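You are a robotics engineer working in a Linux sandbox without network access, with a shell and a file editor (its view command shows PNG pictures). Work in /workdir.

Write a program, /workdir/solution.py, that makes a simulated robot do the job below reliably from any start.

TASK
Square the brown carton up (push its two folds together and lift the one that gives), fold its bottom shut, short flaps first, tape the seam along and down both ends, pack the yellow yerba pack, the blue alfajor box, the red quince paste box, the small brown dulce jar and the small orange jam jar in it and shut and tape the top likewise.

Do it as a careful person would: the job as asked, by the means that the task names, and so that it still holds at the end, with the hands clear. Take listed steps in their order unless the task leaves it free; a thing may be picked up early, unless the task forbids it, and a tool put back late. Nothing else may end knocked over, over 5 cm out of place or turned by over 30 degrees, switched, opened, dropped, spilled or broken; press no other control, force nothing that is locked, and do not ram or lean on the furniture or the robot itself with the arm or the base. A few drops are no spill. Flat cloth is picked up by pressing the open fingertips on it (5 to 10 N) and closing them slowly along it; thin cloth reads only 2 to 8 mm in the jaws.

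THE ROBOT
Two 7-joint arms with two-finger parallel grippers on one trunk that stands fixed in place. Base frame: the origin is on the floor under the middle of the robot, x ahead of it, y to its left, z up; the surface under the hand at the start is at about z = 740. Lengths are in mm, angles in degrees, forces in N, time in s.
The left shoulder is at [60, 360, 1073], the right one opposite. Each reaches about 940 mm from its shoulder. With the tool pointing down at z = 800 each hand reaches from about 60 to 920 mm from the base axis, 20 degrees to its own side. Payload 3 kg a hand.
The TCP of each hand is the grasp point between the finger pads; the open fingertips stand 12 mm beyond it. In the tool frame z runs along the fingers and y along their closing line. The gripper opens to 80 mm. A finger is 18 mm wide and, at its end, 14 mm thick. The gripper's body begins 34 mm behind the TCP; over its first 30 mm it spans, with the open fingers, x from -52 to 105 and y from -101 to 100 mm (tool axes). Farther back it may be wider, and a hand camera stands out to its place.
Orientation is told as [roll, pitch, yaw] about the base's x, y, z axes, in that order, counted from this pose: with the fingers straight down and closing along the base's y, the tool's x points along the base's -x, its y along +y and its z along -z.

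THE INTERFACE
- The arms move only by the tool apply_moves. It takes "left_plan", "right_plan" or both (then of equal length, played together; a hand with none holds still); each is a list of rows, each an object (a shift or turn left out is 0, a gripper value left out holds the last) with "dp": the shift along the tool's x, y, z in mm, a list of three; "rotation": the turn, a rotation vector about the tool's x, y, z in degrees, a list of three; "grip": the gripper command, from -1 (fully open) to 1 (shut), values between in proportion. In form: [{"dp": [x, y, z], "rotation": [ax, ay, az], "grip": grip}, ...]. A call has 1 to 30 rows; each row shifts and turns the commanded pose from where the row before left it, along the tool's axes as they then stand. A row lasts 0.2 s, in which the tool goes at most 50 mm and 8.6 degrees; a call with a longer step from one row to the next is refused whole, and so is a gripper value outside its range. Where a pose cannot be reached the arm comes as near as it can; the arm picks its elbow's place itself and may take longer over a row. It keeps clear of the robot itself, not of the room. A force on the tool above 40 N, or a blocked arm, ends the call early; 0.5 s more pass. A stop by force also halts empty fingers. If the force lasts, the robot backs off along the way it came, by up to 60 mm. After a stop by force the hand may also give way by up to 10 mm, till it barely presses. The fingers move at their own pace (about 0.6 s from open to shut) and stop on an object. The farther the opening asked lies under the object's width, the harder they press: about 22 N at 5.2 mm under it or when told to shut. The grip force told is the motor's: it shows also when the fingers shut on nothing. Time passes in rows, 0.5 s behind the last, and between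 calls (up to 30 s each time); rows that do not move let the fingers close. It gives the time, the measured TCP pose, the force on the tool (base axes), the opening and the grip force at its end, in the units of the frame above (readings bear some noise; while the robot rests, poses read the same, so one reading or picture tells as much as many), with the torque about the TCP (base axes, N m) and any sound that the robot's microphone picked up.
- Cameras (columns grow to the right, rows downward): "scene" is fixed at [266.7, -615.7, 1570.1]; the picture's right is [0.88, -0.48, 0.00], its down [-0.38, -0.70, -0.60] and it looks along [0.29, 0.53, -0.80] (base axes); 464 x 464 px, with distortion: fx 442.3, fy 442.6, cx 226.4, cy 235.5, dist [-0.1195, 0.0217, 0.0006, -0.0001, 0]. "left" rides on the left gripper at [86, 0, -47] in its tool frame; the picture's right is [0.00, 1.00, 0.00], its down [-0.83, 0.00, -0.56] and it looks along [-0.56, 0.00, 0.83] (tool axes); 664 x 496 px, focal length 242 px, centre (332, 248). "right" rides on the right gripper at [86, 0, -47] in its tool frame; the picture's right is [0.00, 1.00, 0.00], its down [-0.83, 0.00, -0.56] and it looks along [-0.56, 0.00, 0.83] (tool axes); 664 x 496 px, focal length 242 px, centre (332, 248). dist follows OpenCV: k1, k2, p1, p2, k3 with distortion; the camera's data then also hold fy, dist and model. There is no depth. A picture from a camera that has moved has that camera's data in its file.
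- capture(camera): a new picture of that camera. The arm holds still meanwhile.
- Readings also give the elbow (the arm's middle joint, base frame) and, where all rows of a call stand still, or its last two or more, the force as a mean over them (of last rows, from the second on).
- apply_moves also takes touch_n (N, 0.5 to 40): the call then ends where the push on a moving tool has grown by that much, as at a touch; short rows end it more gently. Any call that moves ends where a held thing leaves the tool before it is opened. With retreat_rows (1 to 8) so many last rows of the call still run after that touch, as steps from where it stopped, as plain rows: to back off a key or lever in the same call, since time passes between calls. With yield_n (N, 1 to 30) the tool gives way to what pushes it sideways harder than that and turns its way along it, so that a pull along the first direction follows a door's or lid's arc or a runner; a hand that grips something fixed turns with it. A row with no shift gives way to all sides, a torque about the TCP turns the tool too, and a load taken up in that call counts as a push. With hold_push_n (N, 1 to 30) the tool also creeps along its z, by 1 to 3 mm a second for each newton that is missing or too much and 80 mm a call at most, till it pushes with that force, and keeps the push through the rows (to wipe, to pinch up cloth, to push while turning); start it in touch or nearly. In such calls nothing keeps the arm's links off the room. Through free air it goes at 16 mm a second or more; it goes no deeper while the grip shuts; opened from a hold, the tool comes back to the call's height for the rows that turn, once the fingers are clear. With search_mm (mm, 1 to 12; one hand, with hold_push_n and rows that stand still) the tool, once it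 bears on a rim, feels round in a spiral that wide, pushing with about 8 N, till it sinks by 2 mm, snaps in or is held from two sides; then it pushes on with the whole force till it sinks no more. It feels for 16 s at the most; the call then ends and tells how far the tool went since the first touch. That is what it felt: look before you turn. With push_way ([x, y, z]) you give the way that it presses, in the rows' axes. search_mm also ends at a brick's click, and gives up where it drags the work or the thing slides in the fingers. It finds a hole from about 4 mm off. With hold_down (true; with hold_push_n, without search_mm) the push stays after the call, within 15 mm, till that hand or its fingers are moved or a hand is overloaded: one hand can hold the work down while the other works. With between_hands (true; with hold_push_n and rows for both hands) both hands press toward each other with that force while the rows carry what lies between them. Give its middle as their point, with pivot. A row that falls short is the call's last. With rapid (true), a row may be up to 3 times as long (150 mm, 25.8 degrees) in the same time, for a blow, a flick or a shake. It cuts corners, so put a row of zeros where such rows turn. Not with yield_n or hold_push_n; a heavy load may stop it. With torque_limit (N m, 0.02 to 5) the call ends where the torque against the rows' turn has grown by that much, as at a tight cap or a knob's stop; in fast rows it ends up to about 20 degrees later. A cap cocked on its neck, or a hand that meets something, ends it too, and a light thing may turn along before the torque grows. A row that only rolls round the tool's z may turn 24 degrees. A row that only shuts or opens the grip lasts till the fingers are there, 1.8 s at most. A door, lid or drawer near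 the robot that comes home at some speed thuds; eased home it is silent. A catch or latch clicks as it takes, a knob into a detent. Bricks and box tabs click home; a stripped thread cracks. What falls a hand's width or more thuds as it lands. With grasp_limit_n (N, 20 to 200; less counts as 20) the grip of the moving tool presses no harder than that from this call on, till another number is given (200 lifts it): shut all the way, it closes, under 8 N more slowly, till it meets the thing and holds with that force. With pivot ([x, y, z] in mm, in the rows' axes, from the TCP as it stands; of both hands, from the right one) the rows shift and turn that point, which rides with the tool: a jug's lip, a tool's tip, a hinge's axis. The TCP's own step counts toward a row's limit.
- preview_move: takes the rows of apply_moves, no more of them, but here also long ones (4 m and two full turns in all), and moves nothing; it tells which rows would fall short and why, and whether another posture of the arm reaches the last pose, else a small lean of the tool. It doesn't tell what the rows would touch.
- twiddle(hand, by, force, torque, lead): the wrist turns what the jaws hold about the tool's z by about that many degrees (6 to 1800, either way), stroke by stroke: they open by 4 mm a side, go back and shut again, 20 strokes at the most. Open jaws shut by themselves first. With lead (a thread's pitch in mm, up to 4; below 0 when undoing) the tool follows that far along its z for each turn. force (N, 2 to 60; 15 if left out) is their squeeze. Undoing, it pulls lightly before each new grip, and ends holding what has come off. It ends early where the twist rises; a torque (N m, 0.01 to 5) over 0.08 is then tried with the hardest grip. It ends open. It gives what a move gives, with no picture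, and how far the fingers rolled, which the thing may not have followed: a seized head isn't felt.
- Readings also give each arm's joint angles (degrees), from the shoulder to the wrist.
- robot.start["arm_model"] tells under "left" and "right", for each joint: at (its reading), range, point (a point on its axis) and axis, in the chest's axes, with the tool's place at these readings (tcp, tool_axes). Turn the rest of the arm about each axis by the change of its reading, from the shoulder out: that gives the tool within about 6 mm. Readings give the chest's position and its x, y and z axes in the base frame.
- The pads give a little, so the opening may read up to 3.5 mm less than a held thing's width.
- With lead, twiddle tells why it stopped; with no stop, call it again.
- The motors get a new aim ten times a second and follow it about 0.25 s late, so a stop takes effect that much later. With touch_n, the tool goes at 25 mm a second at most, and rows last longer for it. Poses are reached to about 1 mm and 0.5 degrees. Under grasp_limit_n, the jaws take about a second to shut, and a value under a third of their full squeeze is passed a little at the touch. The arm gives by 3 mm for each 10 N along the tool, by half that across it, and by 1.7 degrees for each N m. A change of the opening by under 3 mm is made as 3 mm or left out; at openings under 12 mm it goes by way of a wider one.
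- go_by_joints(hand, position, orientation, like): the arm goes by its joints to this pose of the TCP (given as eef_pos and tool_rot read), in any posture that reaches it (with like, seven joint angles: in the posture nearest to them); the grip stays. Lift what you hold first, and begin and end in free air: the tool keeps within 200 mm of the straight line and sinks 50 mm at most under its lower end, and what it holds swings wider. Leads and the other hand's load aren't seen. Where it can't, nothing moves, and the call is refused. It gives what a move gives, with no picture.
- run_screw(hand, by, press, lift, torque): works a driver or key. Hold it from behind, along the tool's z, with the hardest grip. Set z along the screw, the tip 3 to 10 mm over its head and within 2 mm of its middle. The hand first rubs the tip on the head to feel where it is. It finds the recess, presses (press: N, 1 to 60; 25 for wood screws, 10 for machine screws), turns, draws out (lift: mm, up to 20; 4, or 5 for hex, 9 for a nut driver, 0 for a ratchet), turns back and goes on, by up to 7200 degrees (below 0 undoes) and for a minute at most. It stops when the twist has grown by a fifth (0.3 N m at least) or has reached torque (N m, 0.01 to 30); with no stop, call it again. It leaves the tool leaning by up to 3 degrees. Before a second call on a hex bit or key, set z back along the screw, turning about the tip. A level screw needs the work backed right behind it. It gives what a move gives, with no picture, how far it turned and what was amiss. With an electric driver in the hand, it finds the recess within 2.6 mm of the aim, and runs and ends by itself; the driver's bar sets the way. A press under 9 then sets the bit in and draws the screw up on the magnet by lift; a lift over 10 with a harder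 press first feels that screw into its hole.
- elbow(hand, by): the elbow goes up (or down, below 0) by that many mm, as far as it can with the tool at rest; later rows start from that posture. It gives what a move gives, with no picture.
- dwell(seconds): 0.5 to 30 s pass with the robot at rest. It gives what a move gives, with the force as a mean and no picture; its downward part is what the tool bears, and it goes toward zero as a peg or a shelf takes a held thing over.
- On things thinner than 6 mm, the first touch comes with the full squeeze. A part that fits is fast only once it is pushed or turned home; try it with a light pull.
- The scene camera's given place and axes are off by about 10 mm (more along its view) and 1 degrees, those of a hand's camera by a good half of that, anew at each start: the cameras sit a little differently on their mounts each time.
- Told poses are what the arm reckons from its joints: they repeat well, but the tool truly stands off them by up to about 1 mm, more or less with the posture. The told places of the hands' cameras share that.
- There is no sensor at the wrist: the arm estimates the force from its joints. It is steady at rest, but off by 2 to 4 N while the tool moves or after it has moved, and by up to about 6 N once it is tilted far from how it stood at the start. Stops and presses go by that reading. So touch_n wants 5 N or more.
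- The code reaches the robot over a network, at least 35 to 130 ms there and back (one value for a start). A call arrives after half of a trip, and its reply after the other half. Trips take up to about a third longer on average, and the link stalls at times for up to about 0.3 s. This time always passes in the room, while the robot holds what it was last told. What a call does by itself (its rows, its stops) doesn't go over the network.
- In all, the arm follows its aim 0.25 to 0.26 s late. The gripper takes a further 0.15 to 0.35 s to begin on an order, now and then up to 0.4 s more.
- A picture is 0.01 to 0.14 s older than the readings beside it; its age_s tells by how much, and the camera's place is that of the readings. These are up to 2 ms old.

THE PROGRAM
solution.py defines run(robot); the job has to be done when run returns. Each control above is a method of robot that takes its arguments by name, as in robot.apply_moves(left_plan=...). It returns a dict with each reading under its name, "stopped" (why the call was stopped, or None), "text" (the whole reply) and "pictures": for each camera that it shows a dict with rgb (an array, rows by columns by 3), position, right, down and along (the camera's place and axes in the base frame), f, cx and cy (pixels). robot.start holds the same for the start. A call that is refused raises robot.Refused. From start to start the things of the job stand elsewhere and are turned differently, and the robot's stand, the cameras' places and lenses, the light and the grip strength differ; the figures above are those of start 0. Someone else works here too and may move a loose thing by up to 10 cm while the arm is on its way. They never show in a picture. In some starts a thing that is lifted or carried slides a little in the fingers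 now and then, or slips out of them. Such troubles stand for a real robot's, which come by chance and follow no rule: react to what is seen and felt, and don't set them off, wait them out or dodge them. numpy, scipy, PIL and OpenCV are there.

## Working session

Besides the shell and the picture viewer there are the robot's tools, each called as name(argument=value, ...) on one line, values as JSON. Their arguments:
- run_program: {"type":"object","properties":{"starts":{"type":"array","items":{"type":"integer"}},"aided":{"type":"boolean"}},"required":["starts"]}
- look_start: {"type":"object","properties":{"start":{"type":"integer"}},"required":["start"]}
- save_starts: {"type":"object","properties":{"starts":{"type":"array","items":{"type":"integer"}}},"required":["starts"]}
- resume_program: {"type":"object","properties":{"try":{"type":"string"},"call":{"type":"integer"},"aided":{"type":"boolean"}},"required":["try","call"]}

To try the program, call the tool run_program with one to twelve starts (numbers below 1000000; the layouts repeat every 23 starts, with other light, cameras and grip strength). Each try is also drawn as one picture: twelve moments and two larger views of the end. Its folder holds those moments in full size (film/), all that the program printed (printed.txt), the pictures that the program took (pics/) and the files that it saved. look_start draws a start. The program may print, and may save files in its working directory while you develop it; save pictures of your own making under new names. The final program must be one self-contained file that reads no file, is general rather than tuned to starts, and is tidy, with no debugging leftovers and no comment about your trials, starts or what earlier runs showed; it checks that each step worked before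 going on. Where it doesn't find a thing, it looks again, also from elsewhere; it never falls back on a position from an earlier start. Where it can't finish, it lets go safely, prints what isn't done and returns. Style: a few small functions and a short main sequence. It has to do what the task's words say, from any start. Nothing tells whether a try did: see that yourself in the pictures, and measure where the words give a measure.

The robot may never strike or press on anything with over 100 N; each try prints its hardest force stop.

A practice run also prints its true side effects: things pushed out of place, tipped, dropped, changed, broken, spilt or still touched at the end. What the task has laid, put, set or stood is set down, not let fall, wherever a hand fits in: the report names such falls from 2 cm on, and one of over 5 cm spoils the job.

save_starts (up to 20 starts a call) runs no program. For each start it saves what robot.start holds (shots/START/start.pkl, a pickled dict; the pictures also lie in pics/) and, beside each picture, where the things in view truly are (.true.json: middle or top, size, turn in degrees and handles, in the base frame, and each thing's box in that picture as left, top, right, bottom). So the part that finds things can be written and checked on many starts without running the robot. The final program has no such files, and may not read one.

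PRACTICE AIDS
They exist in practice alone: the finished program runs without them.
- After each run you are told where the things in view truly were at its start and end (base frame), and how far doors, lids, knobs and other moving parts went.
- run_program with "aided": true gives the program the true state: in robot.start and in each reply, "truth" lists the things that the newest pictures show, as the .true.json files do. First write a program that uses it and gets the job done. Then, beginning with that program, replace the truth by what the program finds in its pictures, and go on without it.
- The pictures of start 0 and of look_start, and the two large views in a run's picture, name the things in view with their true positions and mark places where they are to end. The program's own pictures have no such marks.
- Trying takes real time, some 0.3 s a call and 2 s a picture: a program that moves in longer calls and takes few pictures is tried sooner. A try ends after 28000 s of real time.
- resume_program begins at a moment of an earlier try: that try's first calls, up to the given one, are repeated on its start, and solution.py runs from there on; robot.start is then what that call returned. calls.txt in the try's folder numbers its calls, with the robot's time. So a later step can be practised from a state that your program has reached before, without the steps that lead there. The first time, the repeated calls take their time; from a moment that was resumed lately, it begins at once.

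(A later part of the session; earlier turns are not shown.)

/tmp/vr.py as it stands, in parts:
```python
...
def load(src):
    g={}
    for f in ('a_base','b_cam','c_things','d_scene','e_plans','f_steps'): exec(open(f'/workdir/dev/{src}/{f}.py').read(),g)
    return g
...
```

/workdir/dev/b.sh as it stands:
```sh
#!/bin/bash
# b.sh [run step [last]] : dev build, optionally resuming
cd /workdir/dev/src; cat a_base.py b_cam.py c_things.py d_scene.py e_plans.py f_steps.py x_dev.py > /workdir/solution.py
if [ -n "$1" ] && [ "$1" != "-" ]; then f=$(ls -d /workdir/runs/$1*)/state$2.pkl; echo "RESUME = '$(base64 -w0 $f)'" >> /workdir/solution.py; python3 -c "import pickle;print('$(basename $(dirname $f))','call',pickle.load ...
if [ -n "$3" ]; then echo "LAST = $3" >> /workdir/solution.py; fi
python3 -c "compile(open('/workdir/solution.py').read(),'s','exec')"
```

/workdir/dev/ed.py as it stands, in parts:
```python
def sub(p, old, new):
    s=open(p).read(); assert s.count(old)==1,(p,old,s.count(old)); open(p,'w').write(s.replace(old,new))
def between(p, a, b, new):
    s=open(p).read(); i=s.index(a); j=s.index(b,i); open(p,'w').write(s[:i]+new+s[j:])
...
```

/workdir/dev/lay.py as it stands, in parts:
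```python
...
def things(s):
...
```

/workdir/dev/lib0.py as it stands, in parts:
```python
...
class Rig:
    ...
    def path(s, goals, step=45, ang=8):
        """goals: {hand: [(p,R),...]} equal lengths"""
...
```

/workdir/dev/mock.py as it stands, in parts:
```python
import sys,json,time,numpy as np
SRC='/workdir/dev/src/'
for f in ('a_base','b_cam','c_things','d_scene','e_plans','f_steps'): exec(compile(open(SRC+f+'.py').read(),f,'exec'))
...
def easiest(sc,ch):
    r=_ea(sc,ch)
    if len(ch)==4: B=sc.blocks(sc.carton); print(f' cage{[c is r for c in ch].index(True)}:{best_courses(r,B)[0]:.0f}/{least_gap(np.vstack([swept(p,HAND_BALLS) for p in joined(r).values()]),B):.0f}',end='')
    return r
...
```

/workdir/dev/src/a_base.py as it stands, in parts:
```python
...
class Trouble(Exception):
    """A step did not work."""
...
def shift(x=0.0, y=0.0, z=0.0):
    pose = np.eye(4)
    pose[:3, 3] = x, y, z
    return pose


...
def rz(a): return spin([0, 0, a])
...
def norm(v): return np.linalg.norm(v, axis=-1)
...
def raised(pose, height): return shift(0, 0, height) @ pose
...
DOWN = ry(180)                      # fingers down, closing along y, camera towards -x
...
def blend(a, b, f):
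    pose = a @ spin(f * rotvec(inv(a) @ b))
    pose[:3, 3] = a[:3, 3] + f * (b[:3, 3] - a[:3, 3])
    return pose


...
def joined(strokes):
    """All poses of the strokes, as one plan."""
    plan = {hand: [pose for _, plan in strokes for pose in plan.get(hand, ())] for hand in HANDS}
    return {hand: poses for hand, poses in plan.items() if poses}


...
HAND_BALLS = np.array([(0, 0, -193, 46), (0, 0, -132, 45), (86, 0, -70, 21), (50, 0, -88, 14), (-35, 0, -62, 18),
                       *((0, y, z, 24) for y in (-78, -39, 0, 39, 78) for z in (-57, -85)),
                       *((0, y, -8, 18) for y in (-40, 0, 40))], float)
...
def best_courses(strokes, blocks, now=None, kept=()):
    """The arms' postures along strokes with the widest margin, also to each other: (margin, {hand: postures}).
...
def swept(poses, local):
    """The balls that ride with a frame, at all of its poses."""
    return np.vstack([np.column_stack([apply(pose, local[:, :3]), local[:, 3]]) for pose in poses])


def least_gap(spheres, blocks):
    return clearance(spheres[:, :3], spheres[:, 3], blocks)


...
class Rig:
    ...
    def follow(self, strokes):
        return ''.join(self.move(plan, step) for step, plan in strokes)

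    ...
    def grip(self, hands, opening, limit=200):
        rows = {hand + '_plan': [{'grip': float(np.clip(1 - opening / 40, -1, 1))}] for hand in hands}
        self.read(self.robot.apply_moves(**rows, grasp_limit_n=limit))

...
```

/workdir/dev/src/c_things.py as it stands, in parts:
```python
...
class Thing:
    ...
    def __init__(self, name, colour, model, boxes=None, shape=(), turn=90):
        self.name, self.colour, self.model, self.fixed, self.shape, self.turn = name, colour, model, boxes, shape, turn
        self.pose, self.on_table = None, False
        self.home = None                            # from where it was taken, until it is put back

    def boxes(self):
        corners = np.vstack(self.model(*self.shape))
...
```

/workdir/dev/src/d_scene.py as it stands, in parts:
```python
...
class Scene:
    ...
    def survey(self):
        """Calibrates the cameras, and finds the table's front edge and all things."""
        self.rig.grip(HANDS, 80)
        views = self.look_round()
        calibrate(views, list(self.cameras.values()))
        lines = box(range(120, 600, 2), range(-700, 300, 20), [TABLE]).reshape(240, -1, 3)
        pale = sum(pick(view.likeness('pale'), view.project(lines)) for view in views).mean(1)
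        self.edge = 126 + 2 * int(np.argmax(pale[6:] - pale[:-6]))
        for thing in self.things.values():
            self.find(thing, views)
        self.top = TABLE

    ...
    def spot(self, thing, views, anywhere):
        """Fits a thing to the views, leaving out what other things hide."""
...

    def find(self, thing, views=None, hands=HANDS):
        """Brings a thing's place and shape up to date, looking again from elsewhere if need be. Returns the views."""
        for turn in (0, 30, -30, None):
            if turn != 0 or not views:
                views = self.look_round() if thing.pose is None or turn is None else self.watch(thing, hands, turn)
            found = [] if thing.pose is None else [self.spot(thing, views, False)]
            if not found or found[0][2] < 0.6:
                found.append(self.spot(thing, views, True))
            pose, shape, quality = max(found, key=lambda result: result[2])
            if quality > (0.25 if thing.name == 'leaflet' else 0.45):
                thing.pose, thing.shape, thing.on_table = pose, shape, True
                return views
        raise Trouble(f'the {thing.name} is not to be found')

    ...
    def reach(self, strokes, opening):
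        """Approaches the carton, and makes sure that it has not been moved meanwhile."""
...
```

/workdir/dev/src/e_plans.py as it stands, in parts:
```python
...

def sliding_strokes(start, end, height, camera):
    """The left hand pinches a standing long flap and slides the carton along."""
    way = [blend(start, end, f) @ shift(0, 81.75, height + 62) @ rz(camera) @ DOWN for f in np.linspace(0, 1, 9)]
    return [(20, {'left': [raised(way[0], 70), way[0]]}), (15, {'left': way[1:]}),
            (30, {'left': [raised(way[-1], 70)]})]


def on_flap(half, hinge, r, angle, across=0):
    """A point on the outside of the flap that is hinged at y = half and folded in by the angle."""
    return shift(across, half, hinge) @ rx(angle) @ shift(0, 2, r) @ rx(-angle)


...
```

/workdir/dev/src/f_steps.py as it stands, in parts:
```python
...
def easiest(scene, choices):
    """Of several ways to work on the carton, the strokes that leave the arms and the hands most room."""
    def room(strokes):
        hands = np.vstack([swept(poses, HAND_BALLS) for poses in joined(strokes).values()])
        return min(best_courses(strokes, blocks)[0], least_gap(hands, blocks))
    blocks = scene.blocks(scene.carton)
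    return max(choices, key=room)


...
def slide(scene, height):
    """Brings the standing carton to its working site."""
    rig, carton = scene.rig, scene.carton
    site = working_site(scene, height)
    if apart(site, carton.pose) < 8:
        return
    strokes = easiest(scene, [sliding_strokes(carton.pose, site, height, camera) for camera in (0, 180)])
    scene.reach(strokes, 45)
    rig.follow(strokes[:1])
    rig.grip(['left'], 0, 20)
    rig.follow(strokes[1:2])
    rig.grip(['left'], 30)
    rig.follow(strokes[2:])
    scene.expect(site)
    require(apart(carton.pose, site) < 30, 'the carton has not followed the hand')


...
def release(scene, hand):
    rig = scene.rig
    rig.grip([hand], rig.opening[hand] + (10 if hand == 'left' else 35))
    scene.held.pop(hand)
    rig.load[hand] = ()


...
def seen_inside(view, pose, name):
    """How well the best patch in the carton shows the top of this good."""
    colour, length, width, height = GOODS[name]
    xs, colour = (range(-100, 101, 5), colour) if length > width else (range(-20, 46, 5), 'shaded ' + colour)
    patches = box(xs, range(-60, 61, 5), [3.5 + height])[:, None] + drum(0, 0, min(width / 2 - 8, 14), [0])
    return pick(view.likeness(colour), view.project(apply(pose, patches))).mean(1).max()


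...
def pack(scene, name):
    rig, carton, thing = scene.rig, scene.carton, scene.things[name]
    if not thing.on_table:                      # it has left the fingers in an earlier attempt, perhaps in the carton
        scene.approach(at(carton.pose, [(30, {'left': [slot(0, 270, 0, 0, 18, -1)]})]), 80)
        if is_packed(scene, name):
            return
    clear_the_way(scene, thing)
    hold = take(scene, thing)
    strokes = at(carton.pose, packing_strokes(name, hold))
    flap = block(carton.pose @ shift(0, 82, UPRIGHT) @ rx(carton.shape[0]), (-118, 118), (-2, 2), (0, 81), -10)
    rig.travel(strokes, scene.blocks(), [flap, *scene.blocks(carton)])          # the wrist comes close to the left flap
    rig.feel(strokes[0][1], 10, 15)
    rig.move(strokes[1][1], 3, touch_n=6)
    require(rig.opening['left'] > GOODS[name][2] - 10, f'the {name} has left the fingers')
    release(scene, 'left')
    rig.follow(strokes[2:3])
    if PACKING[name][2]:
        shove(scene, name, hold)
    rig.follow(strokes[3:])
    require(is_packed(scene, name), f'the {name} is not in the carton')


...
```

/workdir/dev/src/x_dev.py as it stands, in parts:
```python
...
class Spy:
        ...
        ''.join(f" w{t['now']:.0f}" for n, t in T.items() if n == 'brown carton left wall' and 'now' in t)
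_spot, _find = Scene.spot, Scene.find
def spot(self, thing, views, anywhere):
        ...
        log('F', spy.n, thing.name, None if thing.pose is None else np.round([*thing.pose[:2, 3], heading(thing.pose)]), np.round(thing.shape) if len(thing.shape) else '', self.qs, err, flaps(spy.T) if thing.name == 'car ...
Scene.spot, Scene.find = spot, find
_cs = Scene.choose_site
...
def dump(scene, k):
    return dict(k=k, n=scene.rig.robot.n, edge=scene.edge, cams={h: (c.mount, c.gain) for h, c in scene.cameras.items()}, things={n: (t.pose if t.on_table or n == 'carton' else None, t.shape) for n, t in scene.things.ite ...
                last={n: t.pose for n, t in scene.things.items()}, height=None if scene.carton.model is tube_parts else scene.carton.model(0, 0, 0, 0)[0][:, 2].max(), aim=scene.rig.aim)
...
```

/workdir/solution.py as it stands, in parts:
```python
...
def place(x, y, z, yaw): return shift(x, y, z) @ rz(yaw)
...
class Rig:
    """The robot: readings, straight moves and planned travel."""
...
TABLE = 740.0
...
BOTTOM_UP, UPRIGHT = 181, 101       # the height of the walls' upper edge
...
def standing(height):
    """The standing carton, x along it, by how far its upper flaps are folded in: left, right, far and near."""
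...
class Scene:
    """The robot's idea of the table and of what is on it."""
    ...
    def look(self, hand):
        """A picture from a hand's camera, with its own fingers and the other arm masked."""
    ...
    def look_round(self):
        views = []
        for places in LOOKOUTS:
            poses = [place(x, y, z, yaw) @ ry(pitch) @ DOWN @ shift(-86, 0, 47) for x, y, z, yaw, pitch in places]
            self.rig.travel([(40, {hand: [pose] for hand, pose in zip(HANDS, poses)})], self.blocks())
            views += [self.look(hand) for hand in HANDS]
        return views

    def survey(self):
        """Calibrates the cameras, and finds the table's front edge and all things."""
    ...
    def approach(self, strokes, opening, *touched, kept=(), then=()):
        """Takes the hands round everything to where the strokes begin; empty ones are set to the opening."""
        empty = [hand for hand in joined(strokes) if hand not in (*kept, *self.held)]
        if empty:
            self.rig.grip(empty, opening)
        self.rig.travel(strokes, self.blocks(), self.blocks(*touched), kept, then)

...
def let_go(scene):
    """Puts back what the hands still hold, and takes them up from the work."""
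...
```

```bash
cd /workdir/dev; cp -r src bak095; cat ed.py; cat > /tmp/e1.py <<'EOF'
import sys; sys.path.insert(0,'/workdir/dev')
from ed import *
between(E, 'def sliding_strokes', 'def on_flap', '''def sliding_strokes(start, end, height, hand, side, camera):
    """A hand pinches the standing long flap on one side and slides the carton along."""
    pinch = shift(0, 81.75 * side, height + 62) @ rz(camera) @ DOWN
    way = [blend(start, end, f) @ pinch for f in np.linspace(0, 1, 9)]
    return [(20, {hand: [raised(way[0], 70), way[0]]}), (15, {hand: way[1:]}), (30, {hand: [raised(way[-1], 70)]})]


''')
sub(F, '''    strokes = easiest(scene, [sliding_strokes(carton.pose, site, height, camera) for camera in (0, 180)])
    scene.reach(strokes, 45)
    rig.follow(strokes[:1])
    rig.grip(['left'], 0, 20)
    rig.follow(strokes[1:2])
    rig.grip(['left'], 30)
''', '''    strokes = easiest(scene, [sliding_strokes(carton.pose, site, height, hand, side, camera)
                              for hand in HANDS for side in (1, -1) for camera in (0, 180)])
    scene.reach(strokes, 45)
    rig.follow(strokes[:1])
    rig.grip(joined(strokes), 0, 20)
    rig.follow(strokes[1:2])
    rig.grip(joined(strokes), 30)
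''')
sub(F, '''    """Of several ways to work on the carton, the strokes that leave the arms and the hands most room."""
    def room(strokes):
        hands = np.vstack([swept(poses, HAND_BALLS) for poses in joined(strokes).values()])
        return min(best_courses(strokes, blocks)[0], least_gap(hands, blocks))
''', '''    """Of several ways to work on the carton, the first that leaves the arms and the hands ample room, or else most."""
    def room(strokes):
        hands = np.vstack([swept(poses, HAND_BALLS) for poses in joined(strokes).values()])
        return min(best_courses(strokes, blocks)[0], least_gap(hands, blocks), 14)
''')
sub(F, '''    scene.held.pop(hand)
    rig.load[hand] = ()
''', '''    scene.held.pop(hand)[0].left_at, rig.load[hand] = rig.pose[hand], ()
''')
sub(F, '''    if not thing.on_table:                      # it has left the fingers in an earlier attempt, perhaps in the carton
''', '''    if not thing.on_table and norm((thing.left_at - carton.pose)[:2, 3]) < 130:     # in an earlier attempt
''')
sub(C, '''        self.home = None                            # from where it was taken, until it is put back
''', '''        self.home = None                            # from where it was taken, until it is put back
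        self.left_at = None                         # where the hand was when the thing last left it
''')
sub(F, 'range(-20, 46, 5)', 'range(-5, 36, 5)')
between(D, '''            found = [] if thing.pose is None''', '''        raise Trouble(f'the {thing.name} is not to be found')''', '''            if self.recognise(thing, views):
                return views
''')
sub(D, '''    def find(self, thing, views=None, hands=HANDS):
        """Brings a thing's place and shape up to date, looking again from elsewhere if need be. Returns the views."""
''', '''    def recognise(self, thing, views):
        """Brings a thing's place and shape up to date, if the views show it well enough. Returns whether they do."""
        found = [] if thing.pose is None else [self.spot(thing, views, False)]
        if not found or found[0][2] < 0.6:
            found.append(self.spot(thing, views, True))
        pose, shape, quality = max(found, key=lambda result: result[2])
        shown = quality > (0.25 if thing.name == 'leaflet' else 0.45)
        if shown:
            thing.pose, thing.shape, thing.on_table = pose, shape, True
        return shown

    def find(self, thing, views=None, hands=HANDS):
        """Recognises a thing, looking again from elsewhere if need be. Returns the views."""
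''')
sub(D, '''        for thing in self.things.values():
            self.find(thing, views)
''', '''        half_hidden = [thing for thing in self.things.values() if not self.recognise(thing, views)]
        for thing in half_hidden:
            self.find(thing, views)
''')
EOF
python3 /tmp/e1.py; diff bak095/d_scene.py src/d_scene.py; ls /workdir/runs/094_start1031 /workdir/runs/094_start1031/film; cat /workdir/runs/094_start1031/printed.txt; sed -n 228,250p /workdir/runs/094_start1031/calls.txt; cat mock.py
```

```text
def sub(p, old, new):
    s=open(p).read(); assert s.count(old)==1,(p,old,s.count(old)); open(p,'w').write(s.replace(old,new))
def between(p, a, b, new):
    s=open(p).read(); i=s.index(a); j=s.index(b,i); open(p,'w').write(s[:i]+new+s[j:])
A,B,C,D,E,F,X=('/workdir/dev/src/'+n+'.py' for n in ('a_base','b_cam','c_things','d_scene','e_plans','f_steps','x_dev'))
59c59,60
<         for thing in self.things.values():
---
>         half_hidden = [thing for thing in self.things.values() if not self.recognise(thing, views)]
>         for thing in half_hidden:
87a89,99
>     def recognise(self, thing, views):
>         """Brings a thing's place and shape up to date, if the views show it well enough. Returns whether they do."""
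>         found = [] if thing.pose is None else [self.spot(thing, views, False)]
>         if not found or found[0][2] < 0.6:
>             found.append(self.spot(thing, views, True))
>         pose, shape, quality = max(found, key=lambda result: result[2])
>         shown = quality > (0.25 if thing.name == 'leaflet' else 0.45)
>         if shown:
>             thing.pose, thing.shape, thing.on_table = pose, shape, True
>         return shown
> 
89c101
<         """Brings a thing's place and shape up to date, looking again from elsewhere if need be. Returns the views."""
---
>         """Recognises a thing, looking again from elsewhere if need be. Returns the views."""
93,98c105
<             found = [] if thing.pose is None else [self.spot(thing, views, False)]
<             if not found or found[0][2] < 0.6:
<                 found.append(self.spot(thing, views, True))
<             pose, shape, quality = max(found, key=lambda result: result[2])
<             if quality > (0.25 if thing.name == 'leaflet' else 0.45):
<                 thing.pose, thing.shape, thing.on_table = pose, shape, True
---
>             if self.recognise(thing, views):
/workdir/runs/094_start1031:
calls.txt
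film
film.png
pics
printed.txt
solution.py

/workdir/runs/094_start1031/film:
00_0s.png
01_23s.png
02_70s.png
03_94s.png
04_122s.png
05_180s.png
06_224s.png
07_316s.png
08_392s.png
09_483s.png
10_663s.png
11_731s.png
Trying to tape the bottom: stopped in row 17 (right hand): the held thing left the tool; the commanded pose is now the measured one.
Trying to tape the bottom: the tape gun is not to be found.
Trying to tape the bottom: the tape gun is not to be found.
Trying to tape the bottom: stopped in row 16 (right hand): the force on the tool changed by as much as was asked; the commanded pose now lies on the row's line, as far along as the tool got.
Trying to tape the bottom: stopped in row 16 (right hand): the force on the tool changed by as much as was asked; the commanded pose now lies on the row's line, as far along as the tool got.
Trying to tape the bottom: stopped in row 16 (right hand): the force on the tool changed by as much as was asked; the commanded pose now lies on the row's line, as far along as the tool got.
Trying to tape the bottom: stopped in row 16 (right hand): the force on the tool changed by as much as was asked; the commanded pose now lies on the row's line, as far along as the tool got.
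Not done: tape the bottom, set it straight, turn it upright, slide it into reach, open the top, pack the yerba pack, pack the alfajor box, pack the quince box, pack the dulce jar, pack the jam jar, shut the top, tape the top
228 349.0 s apply_moves
229 351.4 s apply_moves
230 355.2 s apply_moves
231 361.8 s apply_moves
232 363.2 s apply_moves
233 366.6 s apply_moves
234 367.9 s apply_moves
235 371.5 s apply_moves
236 373.7 s apply_moves
237 377.6 s apply_moves
238 380.7 s apply_moves
239 382.7 s apply_moves
240 386.9 s apply_moves
241 388.4 s dwell
242 389.2 s apply_moves
243 390.4 s apply_moves
244 391.6 s apply_moves
245 392.8 s apply_moves
246 393.8 s apply_moves
247 394.6 s apply_moves
248 395.4 s apply_moves
249 396.6 s apply_moves
250 398.2 s go_by_joints
import sys,json,time,numpy as np
SRC='/workdir/dev/src/'
for f in ('a_base','b_cam','c_things','d_scene','e_plans','f_steps'): exec(compile(open(SRC+f+'.py').read(),f,'exec'))
np.set_printoptions(suppress=True,precision=1,linewidth=200)
import pickle,warnings; warnings.simplefilter('ignore')
LAY=json.load(open('/workdir/dev/layouts.json'))
class Mock:
    class Refused(Exception): pass
    def __init__(s,start):
        S=pickle.load(open(f'/workdir/shots/{start}/start.pkl','rb')); s.q={h:np.array(S[h+'_joint angles']) for h in HANDS}
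        s.p={h:sided(h,joint_frames(s.q[h][None])[0,-1]) for h in HANDS}; s.o={h:80. for h in HANDS}; s.start=s.rep(); s.n=0; s.low=99
    def rep(s,stop=None):
        r={'stopped':stop,'text':'heard rip'}
        for h in HANDS:
            e=Rotation.from_matrix((s.p[h]@DOWN)[:3,:3]).as_euler('xyz',degrees=True)
            r.update({h+'_eef_pos':s.p[h][:3,3],h+'_tool_rot':e,h+'_joint angles':s.q[h],h+'_wrist_force':[0,0,0],h+'_opening':s.o[h],h+'_grip_force':35})
        return r
    def apply_moves(s,left_plan=None,right_plan=None,**k):
        s.n+=1
        P={h:r for h,r in (('left',left_plan),('right',right_plan)) if r}
        for i in range(len(next(iter(P.values())))):
            for h,rows in P.items():
                r=rows[i]
                if 'grip' in r: s.o[h]=40*(1-r['grip']); continue
                p=s.p[h]@shift(*r['dp'])@spin(r['rotation']); q=joint_courses(h,s.q[h][None],[p])[0,0]
                s.note('lim',np.minimum(q-LOW,HIGH-q).min()); s.note('jerk',35-np.abs(q-s.q[h]).max())
                s.p[h],s.q[h]=p,q
            g=ball_gaps(*balls('left',s.q['left']),*balls('right',s.q['right'])); s.note('hh',g[HAND:,HAND:].min()); g[HAND:,HAND:]=99; s.note('arm',g.min()-12)
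        return s.rep()
    def note(s,k,v):
        if hasattr(s,'G'): k=s.step+':'+k; s.G[k]=min(s.G.get(k,99),round(v))
    def dwell(s,seconds): return s.rep()
    def go_by_joints(s,hand,position,orientation,like):
        s.n+=1; s.q[hand]=np.array(like); s.p[hand]=sided(hand,joint_frames(s.q[hand][None])[0,-1]); return s.rep()
def survey(self):
    L=LAY[str(self.start)]; self.edge=L['edge']
    if self.rig: self.rig.robot.rig=self.rig
    for n,t in self.things.items(): t.pose=place(*L[n][:2],TABLE,L[n][2]); t.on_table=True; self.top=TABLE
def find(self,thing,views=None,hands=HANDS):
    if not views: self.watch(thing,hands)
    return []
Scene.look=lambda s,h:None; Scene.find=find; require=lambda c,t:(None if c or 'reach' not in t else print(' OUT',end='')); tape_shares=lambda *a:[0,0,0]; seen_inside=lambda *a:1; Scene.spot=lambda s,t,v,a:(t.pose,t.shape,1)
STEPS[0]=('look',survey)
_cs=Scene.choose_site
def cs(self,places,costs,tasks,spheres,slide=None):
    t=time.time(); s=_cs(self,places,costs,list(tasks),spheres,slide); plans=[joined(k) for k in tasks]; B=self.blocks(self.carton,table=False)
    g=min([least_gap(swept([s],spheres),B)]+[least_gap(swept([s@p for p in P],HAND_BALLS),B) for pl in plans for P in pl.values()])
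    m=[round(best_courses(at(s,k),self.blocks(self.carton))[0]) for k in tasks]
    print(f'  ({s[0,3]:.0f} {s[1,3]:.0f} {heading(s):.0f}) g{g:.0f} m{m[:4]+[min(m[4:])] if len(m)>4 else m} {time.time()-t:.0f}s'.replace(', ',','),end='',flush=True)
    return s
Scene.choose_site=cs
_cg=choose_grasp
_take=take
def take(sc,th):
    h=_take(sc,th)
    if 'alf' in th.name: print(' H',h,end='')
    return h
def choose_grasp(sc,th):
    r=_cg(sc,th); l=np.degrees(np.arcsin(r[0][1][2,1]))
    if (not r[2] or abs(l)>7) and getattr(sc,'said',0)!=(th.name,r[2],round(l)): print(f' [{th.name[:3]} {int(r[2])} l{l:.0f}]',end=''); sc.said=(th.name,r[2],round(l))
    return r
edge_contrast=lambda *a:1
_gs=Rig.go_straight
def gs(s,hand,*a):
    r=_gs(s,hand,*a)
    if not r: print(f' J{s.robot.step}',end='')
    return r
Rig.go_straight=gs
_ea=easiest
def easiest(sc,ch):
    r=_ea(sc,ch)
    if len(ch)==4: B=sc.blocks(sc.carton); print(f' cage{[c is r for c in ch].index(True)}:{best_courses(r,B)[0]:.0f}/{least_gap(np.vstack([swept(p,HAND_BALLS) for p in joined(r).values()]),B):.0f}',end='')
    return r
_succ=succeeds
def succeeds(scene,name,*a):
    scene.rig.robot.step=str([s[0] for s in STEPS].index(name)); return _succ(scene,name,*a)
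if __name__=='__main__':
  for st in map(int,sys.argv[1:]):
    Scene.start=st; r=Mock(st); r.G={}; t=time.time(); print(st,LAY[str(st)]['edge'],end=''); run(r); print({k:g for k,g in r.G.items() if g<8},f'{time.time()-t:.0f}s')
```

```bash
cd /workdir/dev; ./b.sh -; cat >> /workdir/solution.py <<'EOF'
def run(robot):
    spy = Spy(robot, 240); scene = Scene(Rig(spy)); rig = scene.rig
    scene.carton.model, scene.carton.shape = standing(BOTTOM_UP), (90, 90, 90, 90)
    let_go(scene)
    gun = scene.things.pop('tape gun')
    scene.survey()
    scene.things['tape gun'] = gun
    t = spy.T['red tape gun']; print(t)
    views = []
    for yaw, back in ((0, 60), (50, 100), (-40, 100), (90, 150)):
        pose = place(*t['centre'][:2], TABLE + 260, yaw) @ shift(-back) @ DOWN
        try:
            scene.approach([(40, {'right': [pose]})], 80)
        except Trouble as e:
            print(e); continue
        views.append(scene.look('right'))
    pickle.dump([(v.rgb, v.told, v.focal, v.centre, v.robot) for v in views], open('views.pkl', 'wb'))
    pickle.dump(dump(scene, 6), open('state6.pkl', 'wb')); print(spy.n, spy.T['red tape gun'])
EOF
grep -o '"name": "red tape gun"[^}]*}' /workdir/shots/0/pics/*right*.true.json | head -2
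```

```text
(no output)
```

resume_program(try="094_start1031", call=240, aided=true)

```text
start 1031: the program crashed; ended at 450 s after 57 calls; force stops 0; side effects: none; picture: runs/095_start1031/film.png
truly, at the start (base frame, mm): brown carton middle [651.0, -203.0, 742.0], turned -90.0 degrees; yellow yerba pack middle [669.0, 169.0, 775.0], turned 13.0 degrees; brown carton inside top [606.0, -203.0, 823.0], turned -90.0 degrees; blue alfajor box middle [648.0, 258.0, 771.0], turned 13.0 degrees; red quince paste box middle [700.0, 37.0, 767.0], turned 13.0 degrees; small brown dulce jar middle [636.0, 83.0, 779.0], turned 13.0 degrees; small orange jam jar middle [737.0, 108.0, 779.0], turned 13.0 degrees; brown carton left bottom flap middle [563.0, -163.0, 748.0], turned to 0.0 degrees (shut 90.0, open 0.0); brown carton front bottom flap middle [560.0, -204.0, 742.0], turned to 0.0 degrees (shut 90.0, open 0.0); brown carton back bottom flap middle [561.0, -363.0, 751.0], turned to 0.0 degrees (shut 90.0, open 0.0); brown carton left wall middle [651.0, -163.0, 748.0], turned to 2.0 degrees (shut 90.0, open 0.0); brown carton back wall middle [652.0, -363.0, 751.0], turned to 178.0 degrees (shut 90.0, open 0.0); green parts tray middle [672.0, 156.0, 746.0], turned 13.0 degrees; brown carton left top flap middle [738.0, -162.0, 748.0], turned to 0.0 degrees (shut 90.0, open 0.0); brown carton front top flap middle [742.0, -202.0, 742.0], turned to 0.0 degrees (shut 90.0, open 0.0); brown carton back top flap middle [744.0, -362.0, 751.0], turned to 0.0 degrees (shut 90.0, open 0.0)
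truly, at the end (base frame, mm): brown carton middle [537.0, -105.0, 871.0], turned -154.0 degrees; yellow yerba pack middle [669.0, 169.0, 775.0], turned 13.0 degrees; brown carton inside top [574.0, -178.0, 916.0], turned -154.0 degrees; blue alfajor box middle [648.0, 258.0, 771.0], turned 13.0 degrees; red quince paste box middle [700.0, 37.0, 767.0], turned 13.0 degrees; small brown dulce jar middle [636.0, 83.0, 779.0], turned 13.0 degrees; small orange jam jar middle [737.0, 108.0, 779.0], turned 13.0 degrees; brown carton right bottom flap middle [499.0, -217.0, 918.0], turned to 90.5 degrees (shut 90.0, open 0.0); brown carton back bottom flap middle [587.0, -218.0, 922.0], turned to 90.2 degrees (shut 90.0, open 0.0); brown carton right wall middle [462.0, -234.0, 871.0], turned to 87.8 degrees (shut 90.0, open 0.0); brown carton front bottom flap middle [555.0, -141.0, 922.0], turned to 90.3 degrees (shut 90.0, open 0.0); brown carton back wall middle [605.0, -254.0, 871.0], turned to 92.2 degrees (shut 90.0, open 0.0); brown carton left bottom flap middle [643.0, -142.0, 918.0], turned to 90.1 degrees (shut 90.0, open 0.0); brown carton right top flap middle [462.0, -234.0, 784.0], turned to -0.0 degrees (shut 90.0, open 0.0); brown carton back top flap middle [604.0, -253.0, 780.0], turned to 1.1 degrees (shut 90.0, open 0.0); brown carton left wall middle [680.0, -125.0, 871.0], turned to 87.8 degrees (shut 90.0, open 0.0)
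truly, parts that move: brown carton left bottom flap turns from 90 (shut) to 0 (open) degrees: 0 at the start, 0 to 164.8 on the way, 90.1 at the end; brown carton front bottom flap turns from 90 (shut) to 0 (open) degrees: 0 at the start, -0.1 to 90.3 on the way, 90.3 at the end; brown carton back bottom flap turns from 90 (shut) to 0 (open) degrees: 0 at the start, 0 to 90.2 on the way, 90.2 at the end; brown carton left wall turns from 90 (shut) to 0 (open) degrees: 2 at the start, 2 to 134.4 on the way, 87.8 at the end; brown carton back wall turns from 90 (shut) to 0 (open) degrees: 178 at the start, 45.6 to 178 on the way, 92.2 at the end; brown carton left top flap turns from 90 (shut) to 0 (open) degrees: 0 at the start, 0 to 0 on the way, 0 at the end; brown carton front top flap turns from 90 (shut) to 0 (open) degrees: 0 at the start, -0.3 to 1.7 on the way, 0.8 at the end; brown carton back top flap turns from 90 (shut) to 0 (open) degrees: 0 at the start, 0 to 1.7 on the way, 1.1 at the end
Traceback (most recent call last):
  File "solution.py", line 1767, in run
    scene.survey()
    ~~~~~~~~~~~~^^
  File "solution.py", line 811, in survey
    half_hidden = [thing for thing in self.things.values() if not self.recognise(thing, views)]
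                                                                  ~~~~~~~~~~~~~~^^^^^^^^^^^^^^
  File "solution.py", line 845, in recognise
    found.append(self.spot(thing, views, True))
                 ~~~~~~~~~^^^^^^^^^^^^^^^^^^^^
  File "solution.py", line 1676, in spot
    r = _spot(self, thing, views, anywhere); self.qs.append(round(float(r[2]), 2)); return r
                                             ^^^^^^^
AttributeError: 'Scene' object has no attribute 'qs'
```

```bash
cd /workdir/dev; python3 - <<'EOF'
import sys; sys.path.insert(0,'/workdir/dev')
from ed import *
sub(X, "_spot, _find = Scene.spot, Scene.find", "_spot, _find = Scene.spot, Scene.recognise\nScene.qs = []")
sub(X, """def find(self, thing, views=None, hands=HANDS):
    self.qs = []; spy = self.rig.robot
    try: return _find(self, thing, views, hands)""", """def find(self, thing, views):
    self.qs = []; spy = self.rig.robot
    try: return _find(self, thing, views)""")
sub(X, "Scene.spot, Scene.find = spot, find", "Scene.spot, Scene.recognise = spot, find")
EOF
sed -n '/^def run(robot):$/,$p' /workdir/solution.py | tac | sed '/^def run(robot):$/q' | tac > /tmp/r1.py; ./b.sh -; cat /tmp/r1.py >> /workdir/solution.py; head -3 /tmp/r1.py
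```

```text
def run(robot):
    spy = Spy(robot, 240); scene = Scene(Rig(spy)); rig = scene.rig
    scene.carton.model, scene.carton.shape = standing(BOTTOM_UP), (90, 90, 90, 90)
```

resume_program(try="094_start1031", call=240, aided=true)

```text
start 1031: the program crashed; ended at 634 s after 207 calls; force stops 0; side effects: none; picture: runs/096_start1031/film.png
truly, at the start (base frame, mm): brown carton middle [651.0, -203.0, 742.0], turned -90.0 degrees; yellow yerba pack middle [669.0, 169.0, 775.0], turned 13.0 degrees; brown carton inside top [606.0, -203.0, 823.0], turned -90.0 degrees; blue alfajor box middle [648.0, 258.0, 771.0], turned 13.0 degrees; red quince paste box middle [700.0, 37.0, 767.0], turned 13.0 degrees; small brown dulce jar middle [636.0, 83.0, 779.0], turned 13.0 degrees; small orange jam jar middle [737.0, 108.0, 779.0], turned 13.0 degrees; brown carton left bottom flap middle [563.0, -163.0, 748.0], turned to 0.0 degrees (shut 90.0, open 0.0); brown carton front bottom flap middle [560.0, -204.0, 742.0], turned to 0.0 degrees (shut 90.0, open 0.0); brown carton back bottom flap middle [561.0, -363.0, 751.0], turned to 0.0 degrees (shut 90.0, open 0.0); brown carton left wall middle [651.0, -163.0, 748.0], turned to 2.0 degrees (shut 90.0, open 0.0); brown carton back wall middle [652.0, -363.0, 751.0], turned to 178.0 degrees (shut 90.0, open 0.0); green parts tray middle [672.0, 156.0, 746.0], turned 13.0 degrees; brown carton left top flap middle [738.0, -162.0, 748.0], turned to 0.0 degrees (shut 90.0, open 0.0); brown carton front top flap middle [742.0, -202.0, 742.0], turned to 0.0 degrees (shut 90.0, open 0.0); brown carton back top flap middle [744.0, -362.0, 751.0], turned to 0.0 degrees (shut 90.0,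 open 0.0)
truly, at the end (base frame, mm): brown carton middle [537.0, -105.0, 871.0], turned -154.0 degrees; yellow yerba pack middle [669.0, 169.0, 775.0], turned 13.0 degrees; brown carton inside top [574.0, -178.0, 916.0], turned -154.0 degrees; blue alfajor box middle [648.0, 258.0, 771.0], turned 13.0 degrees; red quince paste box middle [700.0, 37.0, 767.0], turned 13.0 degrees; small brown dulce jar middle [636.0, 83.0, 779.0], turned 13.0 degrees; small orange jam jar middle [737.0, 108.0, 779.0], turned 13.0 degrees; brown carton right bottom flap middle [499.0, -217.0, 918.0], turned to 90.5 degrees (shut 90.0, open 0.0); brown carton back bottom flap middle [587.0, -218.0, 922.0], turned to 90.2 degrees (shut 90.0, open 0.0); brown carton right wall middle [462.0, -234.0, 871.0], turned to 87.8 degrees (shut 90.0, open 0.0); brown carton front bottom flap middle [555.0, -141.0, 922.0], turned to 90.3 degrees (shut 90.0, open 0.0); brown carton back wall middle [605.0, -254.0, 871.0], turned to 92.2 degrees (shut 90.0, open 0.0); brown carton left bottom flap middle [643.0, -142.0, 918.0], turned to 90.1 degrees (shut 90.0, open 0.0); brown carton right top flap middle [462.0, -234.0, 784.0], turned to -0.0 degrees (shut 90.0, open 0.0); brown carton back top flap middle [604.0, -253.0, 780.0], turned to 1.1 degrees (shut 90.0, open 0.0); brown carton left wall middle [680.0, -125.0, 871.0], turned to 87.8 degrees (shut 90.0, open 0.0)
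truly, parts that move: brown carton left bottom flap turns from 90 (shut) to 0 (open) degrees: 0 at the start, 0 to 90.1 on the way, 90.1 at the end; brown carton front bottom flap turns from 90 (shut) to 0 (open) degrees: 0 at the start, 0 to 90.3 on the way, 90.3 at the end; brown carton back bottom flap turns from 90 (shut) to 0 (open) degrees: 0 at the start, 0 to 90.2 on the way, 90.2 at the end; brown carton left wall turns from 90 (shut) to 0 (open) degrees: 2 at the start, 2 to 87.8 on the way, 87.8 at the end; brown carton back wall turns from 90 (shut) to 0 (open) degrees: 178 at the start, 92.2 to 178 on the way, 92.2 at the end; brown carton left top flap turns from 90 (shut) to 0 (open) degrees: 0 at the start, 0 to 0 on the way, 0 at the end; brown carton front top flap turns from 90 (shut) to 0 (open) degrees: 0 at the start, 0 to 0.8 on the way, 0.8 at the end; brown carton back top flap turns from 90 (shut) to 0 (open) degrees: 0 at the start, 0 to 1.1 on the way, 1.1 at the end
Traceback (most recent call last):
  File "solution.py", line 1768, in run
    scene.survey()
    ~~~~~~~~~~~~^^
  File "solution.py", line 813, in survey
    self.find(thing, views)
    ~~~~~~~~~^^^^^^^^^^^^^^
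  File "solution.py", line 859, in find
    raise Trouble(f'the {thing.name} is not to be found')
<run_path>.Trouble: the quince box is not to be found
```

```bash
cd /workdir/runs/096_start1031; grep '^F' log.txt; ls pics | head -30
```

```text
F 297 carton [ 572. -180.   26.] [78. 85. 83. 53.] [0.7] err [-0.3  0.6] -0.3 Bb90 Bf90 Bl90 Br90 Tb1 Tf1 Tl0 Tr-0 w88
F 297 leaflet [ 856. -260.   -0.]  [0.52]  
F 297 yerba pack [668. 168.  14.]  [0.95] err [1.  0.6] -0.6 
F 297 alfajor box [647. 258.  13.]  [0.91] err [ 1.1 -0.1] -0.4 
F 297 quince box None  [0.39]  
F 297 dulce jar [635.  83.   0.]  [0.98] err [1. 0.] 0.0 
F 297 jam jar [736. 108.   0.]  [0.89] err [1.5 0.4] 0.0 
F 297 tray [672. 156.  13.]  [0.89] err [ 0.1 -0.1] -0.3 age19 
F 297 quince box None  [0.38]  
F 347 quince box None  [0.41]  
F 397 quince box None  [0.37]  
F 447 quince box None  [0.39]  
294_left.json
294_left.png
295_right.json
295_right.png
303_left.json
303_left.png
304_right.json
304_right.png
313_left.json
313_left.png
314_right.json
314_right.png
323_left.json
323_left.png
324_right.json
324_right.png
331_left.json
331_left.png
332_right.json
332_right.png
338_left.json
338_left.png
339_right.json
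339_right.png
346_left.json
346_left.png
347_right.json
347_right.png
356_left.json
356_left.png
```

```bash
cd /workdir/runs/096_start1031; python3 - <<'EOF'
import json,glob,cv2,numpy as np
fs=sorted(glob.glob('pics/*.png'))[2:14]
tiles=[]
for f in fs:
    j=json.load(open(f[:-4]+'.json')); im=cv2.imread(f)
    j=j.get('camera',j) if 'position' not in j else j
    p=np.array([700,37,770.])-j['position']; R=np.array([j['right'],j['down'],j['along']]); q=R@p
    u,v=j['cx']+j['f']*q[0]/q[2], j['cy']+j['f']*q[1]/q[2]
    M=np.float32([[3,0,120-3*u],[0,3,120-3*v]]); tiles.append(cv2.warpAffine(im,M,(240,240),flags=cv2.INTER_CUBIC))
cv2.imwrite('/tmp/q.png',np.vstack([np.hstack(tiles[:6]),np.hstack(tiles[6:])]))
EOF
```

```text
(no output)
```

View /tmp/q.png

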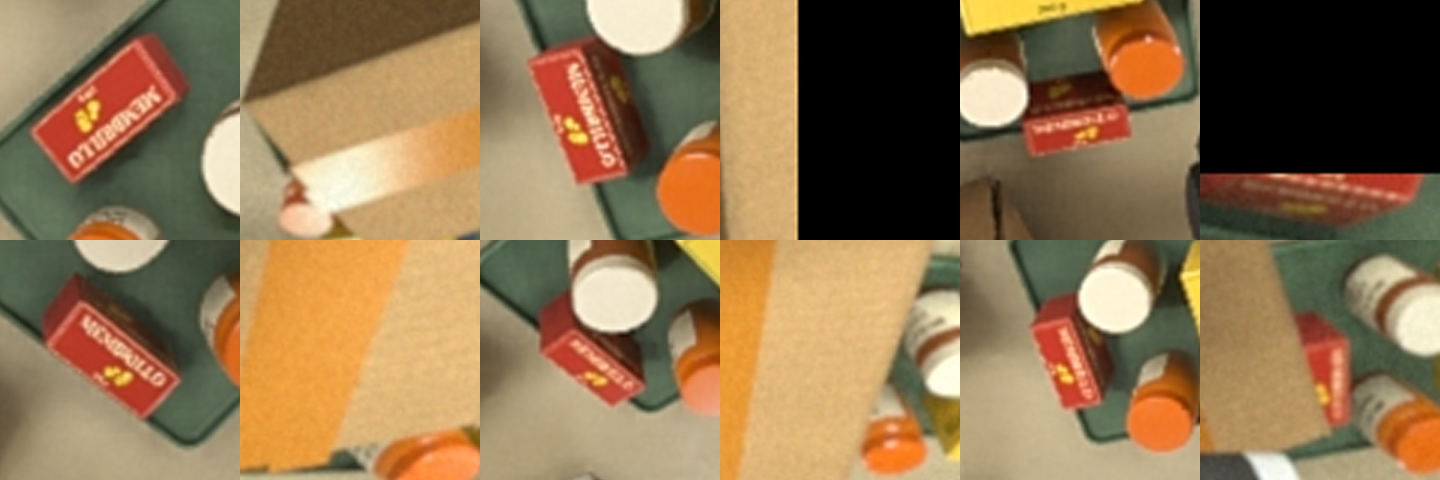

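```bash
cd /workdir/runs/094_start1031; python3 - <<'EOF'
import json,glob,cv2,numpy as np
fs=[f for f in sorted(glob.glob('pics/*right.png')) if int(f[5:8])>240]
rows=[]
for f in fs:
    j=json.load(open(f[:-4]+'.json'))
    p=np.array([671,-722,770.])-j['position']; R=np.array([j['right'],j['down'],j['along']]); q=R@p
    u,v=j['cx']+j['f']*q[0]/q[2], j['cy']+j['f']*q[1]/q[2]
    if q[2]>0 and 0<u<664 and 0<v<496: rows.append((np.linalg.norm(p),f,u,v))
rows.sort(); print([(round(d),f[5:8]) for d,f,_,_ in rows])
tiles=[]
for d,f,u,v in [rows[0],rows[len(rows)//5],rows[len(rows)//3]]:
    s=d/170; M=np.float32([[s,0,260-s*u],[0,s,260-s*v]]); tiles.append(cv2.warpAffine(cv2.imread(f),M,(520,520),flags=cv2.INTER_CUBIC))
cv2.imwrite('/tmp/q.png',np.hstack(tiles))
EOF
python3 -c "
import json,glob
for f in glob.glob('/workdir/shots/0/pics/*.true.json'):
    d=json.load(open(f)); d=d if isinstance(d,list) else d.get('things',d)
    for t in d:
        if 'gun' in t['name']: print(t)
"; ls /workdir/dev /workdir/shots/0/pics
```

```text
[(221, '588'), (221, '559'), (222, '530'), (223, '501'), (274, '310'), (274, '497'), (274, '404'), (371, '315'), (371, '409'), (417, '414'), (417, '320'), (451, '442'), (452, '349'), (460, '433'), (460, '339'), (542, '367'), (543, '461'), (605, '374'), (606, '467'), (694, '329'), (694, '422'), (742, '359'), (743, '453')]
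/workdir/dev:
a.png
addlay.py
aik.py
aik0.py
b.png
b.sh
bak068
bak074
bak079
bak082
bak093
bak094
bak095
c1.py
c2.py
c3.py
c4.py
c5.py
cam.py
clamp0.py
cmp.py
e1.py
e10.py
e11.py
e12.py
e13.py
e14.py
e15.py
e16.py
e17.py
e18.py
e19.py
e2.py
e3.py
e4.py
e5.py
e6.py
e6.sh
e7.py
e8.py
e9.py
ed.py
exp1.py
exp2.py
exp3.py
exp4.py
exp5.py
exp6.py
fin.sh
fl.py
fl2.py
flap0.py
g1.py
g10.py
g11.py
g12.py
g13.py
g14.py
g15.py
g16.py
g2.py
g3.py
g4.py
g5.py
g6.py
g7.py
g8.py
g9.py
gun0.py
k1.py
k10.py
k11.py
k12.py
k2.py
k3.py
k4.py
k5.py
k6.py
k7.py
k8.py
k9.py
kin.py
lay.py
layouts.json
lg.sh
lib0.py
m0.png
m1.png
m1.txt
m2.txt
mk.sh
mk2.sh
mklay.py
mock.py
mont.py
mounts034.pkl
p0.py
p1.py
p2.py
p3.py
p4.py
p5.py
p6.py
p7.py
p8.py
pk.py
q1.py
q2.py
q3.py
q4.py
q5.py
q6.py
q7.py
q8.py
q9.py
rp.py
s1.py
sites
sites.py
src
t.py
t1.py
tape0.py
tp.py
tr.py
v.py
v1.py
v2.py
v3.py
v4.py
v5.py
v6.py
variant.txt

/workdir/shots/0/pics:
000_left.json
000_left.png
000_left.true.json
000_right.json
000_right.png
000_right.true.json
000_scene.json
000_scene.png
000_scene.true.json
```

View /tmp/q.png

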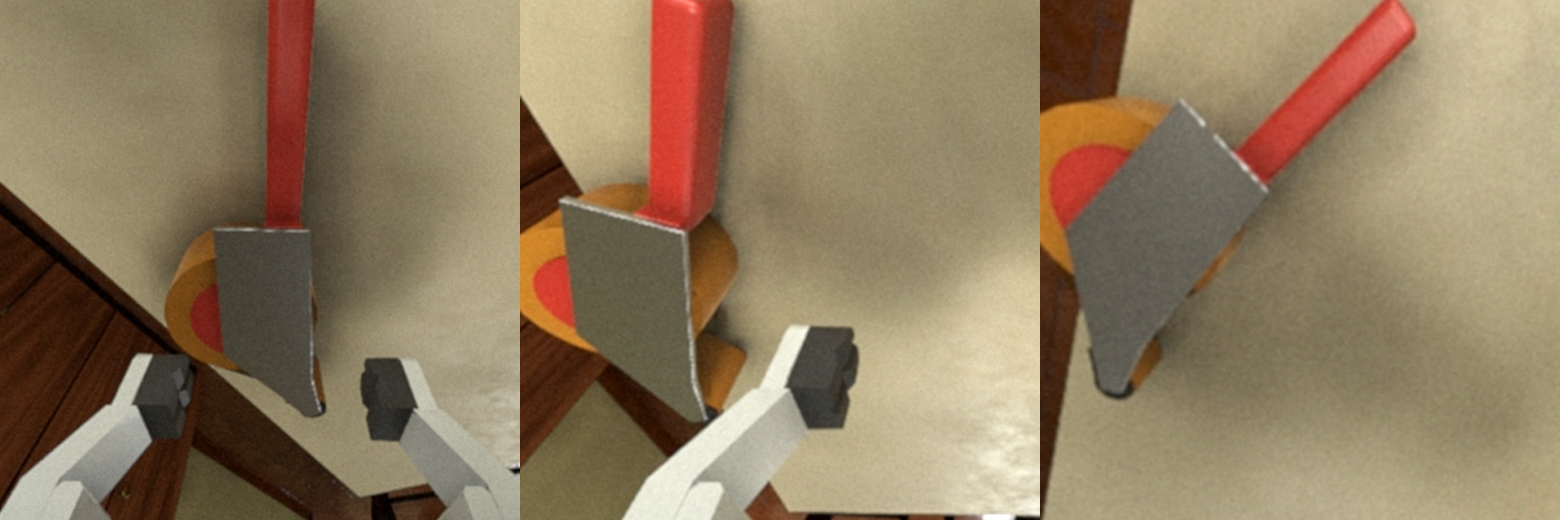

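```bash
cd /workdir/dev; python3 -c "
import json; L=json.load(open('layouts.json'))
print([(k,L[k]['edge'],[round(x) for x in L[k]['tape gun']]) for k in L])"; cat > /tmp/r1.py <<'EOF'
def run(robot):
    spy = Spy(robot, 240); scene = Scene(Rig(spy)); rig = scene.rig
    scene.carton.model, scene.carton.shape = standing(BOTTOM_UP), (90, 90, 90, 90)
    let_go(scene)
    scene.survey()
    t = spy.T['red tape gun']; print(t, scene.gun.pose)
    views = []
    for yaw, back in ((0, 60), (50, 100), (-40, 100), (90, 150)):
        pose = place(*t['centre'][:2], TABLE + 260, yaw) @ shift(-back) @ DOWN
        try:
            scene.approach([(40, {'right': [pose]})], 80)
        except Trouble as e:
            print(e); continue
        views.append(scene.look('right'))
    views += scene.look_round()
    pickle.dump([(v.rgb, v.told, v.focal, v.centre, v.robot, v.tag[1]) for v in views], open('views.pkl', 'wb'))
    pickle.dump(dump(scene, 6), open('state6.pkl', 'wb')); print(spy.n, spy.T['red tape gun'])
EOF
./b.sh -; cat /tmp/r1.py >> /workdir/solution.py; sed -i "s/if shown:$/if shown or 'gun' in thing.name:/; s/        return shown$/        return shown or 'gun' in thing.name/" /workdir/solution.py; grep -n "shown" /workdir/solution.py | tail -4
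```

```text
[('0', 298, [507, -537, -13]), ('1', 496, [686, -588, 11]), ('2', 348, [579, -635, 0]), ('3', 400, [630, -635, 0]), ('4', 496, [732, -639, 23]), ('5', 448, [667, -528, -2]), ('6', 398, [591, -530, 14]), ('7', 446, [670, -659, 22]), ('8', 348, [578, -529, 7]), ('9', 202, [423, -575, 16]), ('10', 346, [574, -655, 9]), ('11', 448, [652, -667, -9]), ('16', 448, [674, -648, 8]), ('15', 348, [537, -605, -17]), ('14', 350, [550, -625, 20]), ('13', 446, [637, -629, -1]), ('17', 200, [399, -552, -16]), ('12', 348, [580, -534, 0]), ('20', 398, [604, -538, 13]), ('19', 400, [630, -584, 0]), ('18', 396, [573, -717, 0]), ('21', 498, [713, -453, -21]), ('22', 398, [632, -665, 16])]
739:    return Thing(name, colour, lambda: [shown], boxes, turn=90 * (length > width))
847:        shown = quality > (0.25 if thing.name == 'leaflet' else 0.45)
848:        if shown or 'gun' in thing.name:
850:        return shown or 'gun' in thing.name
```

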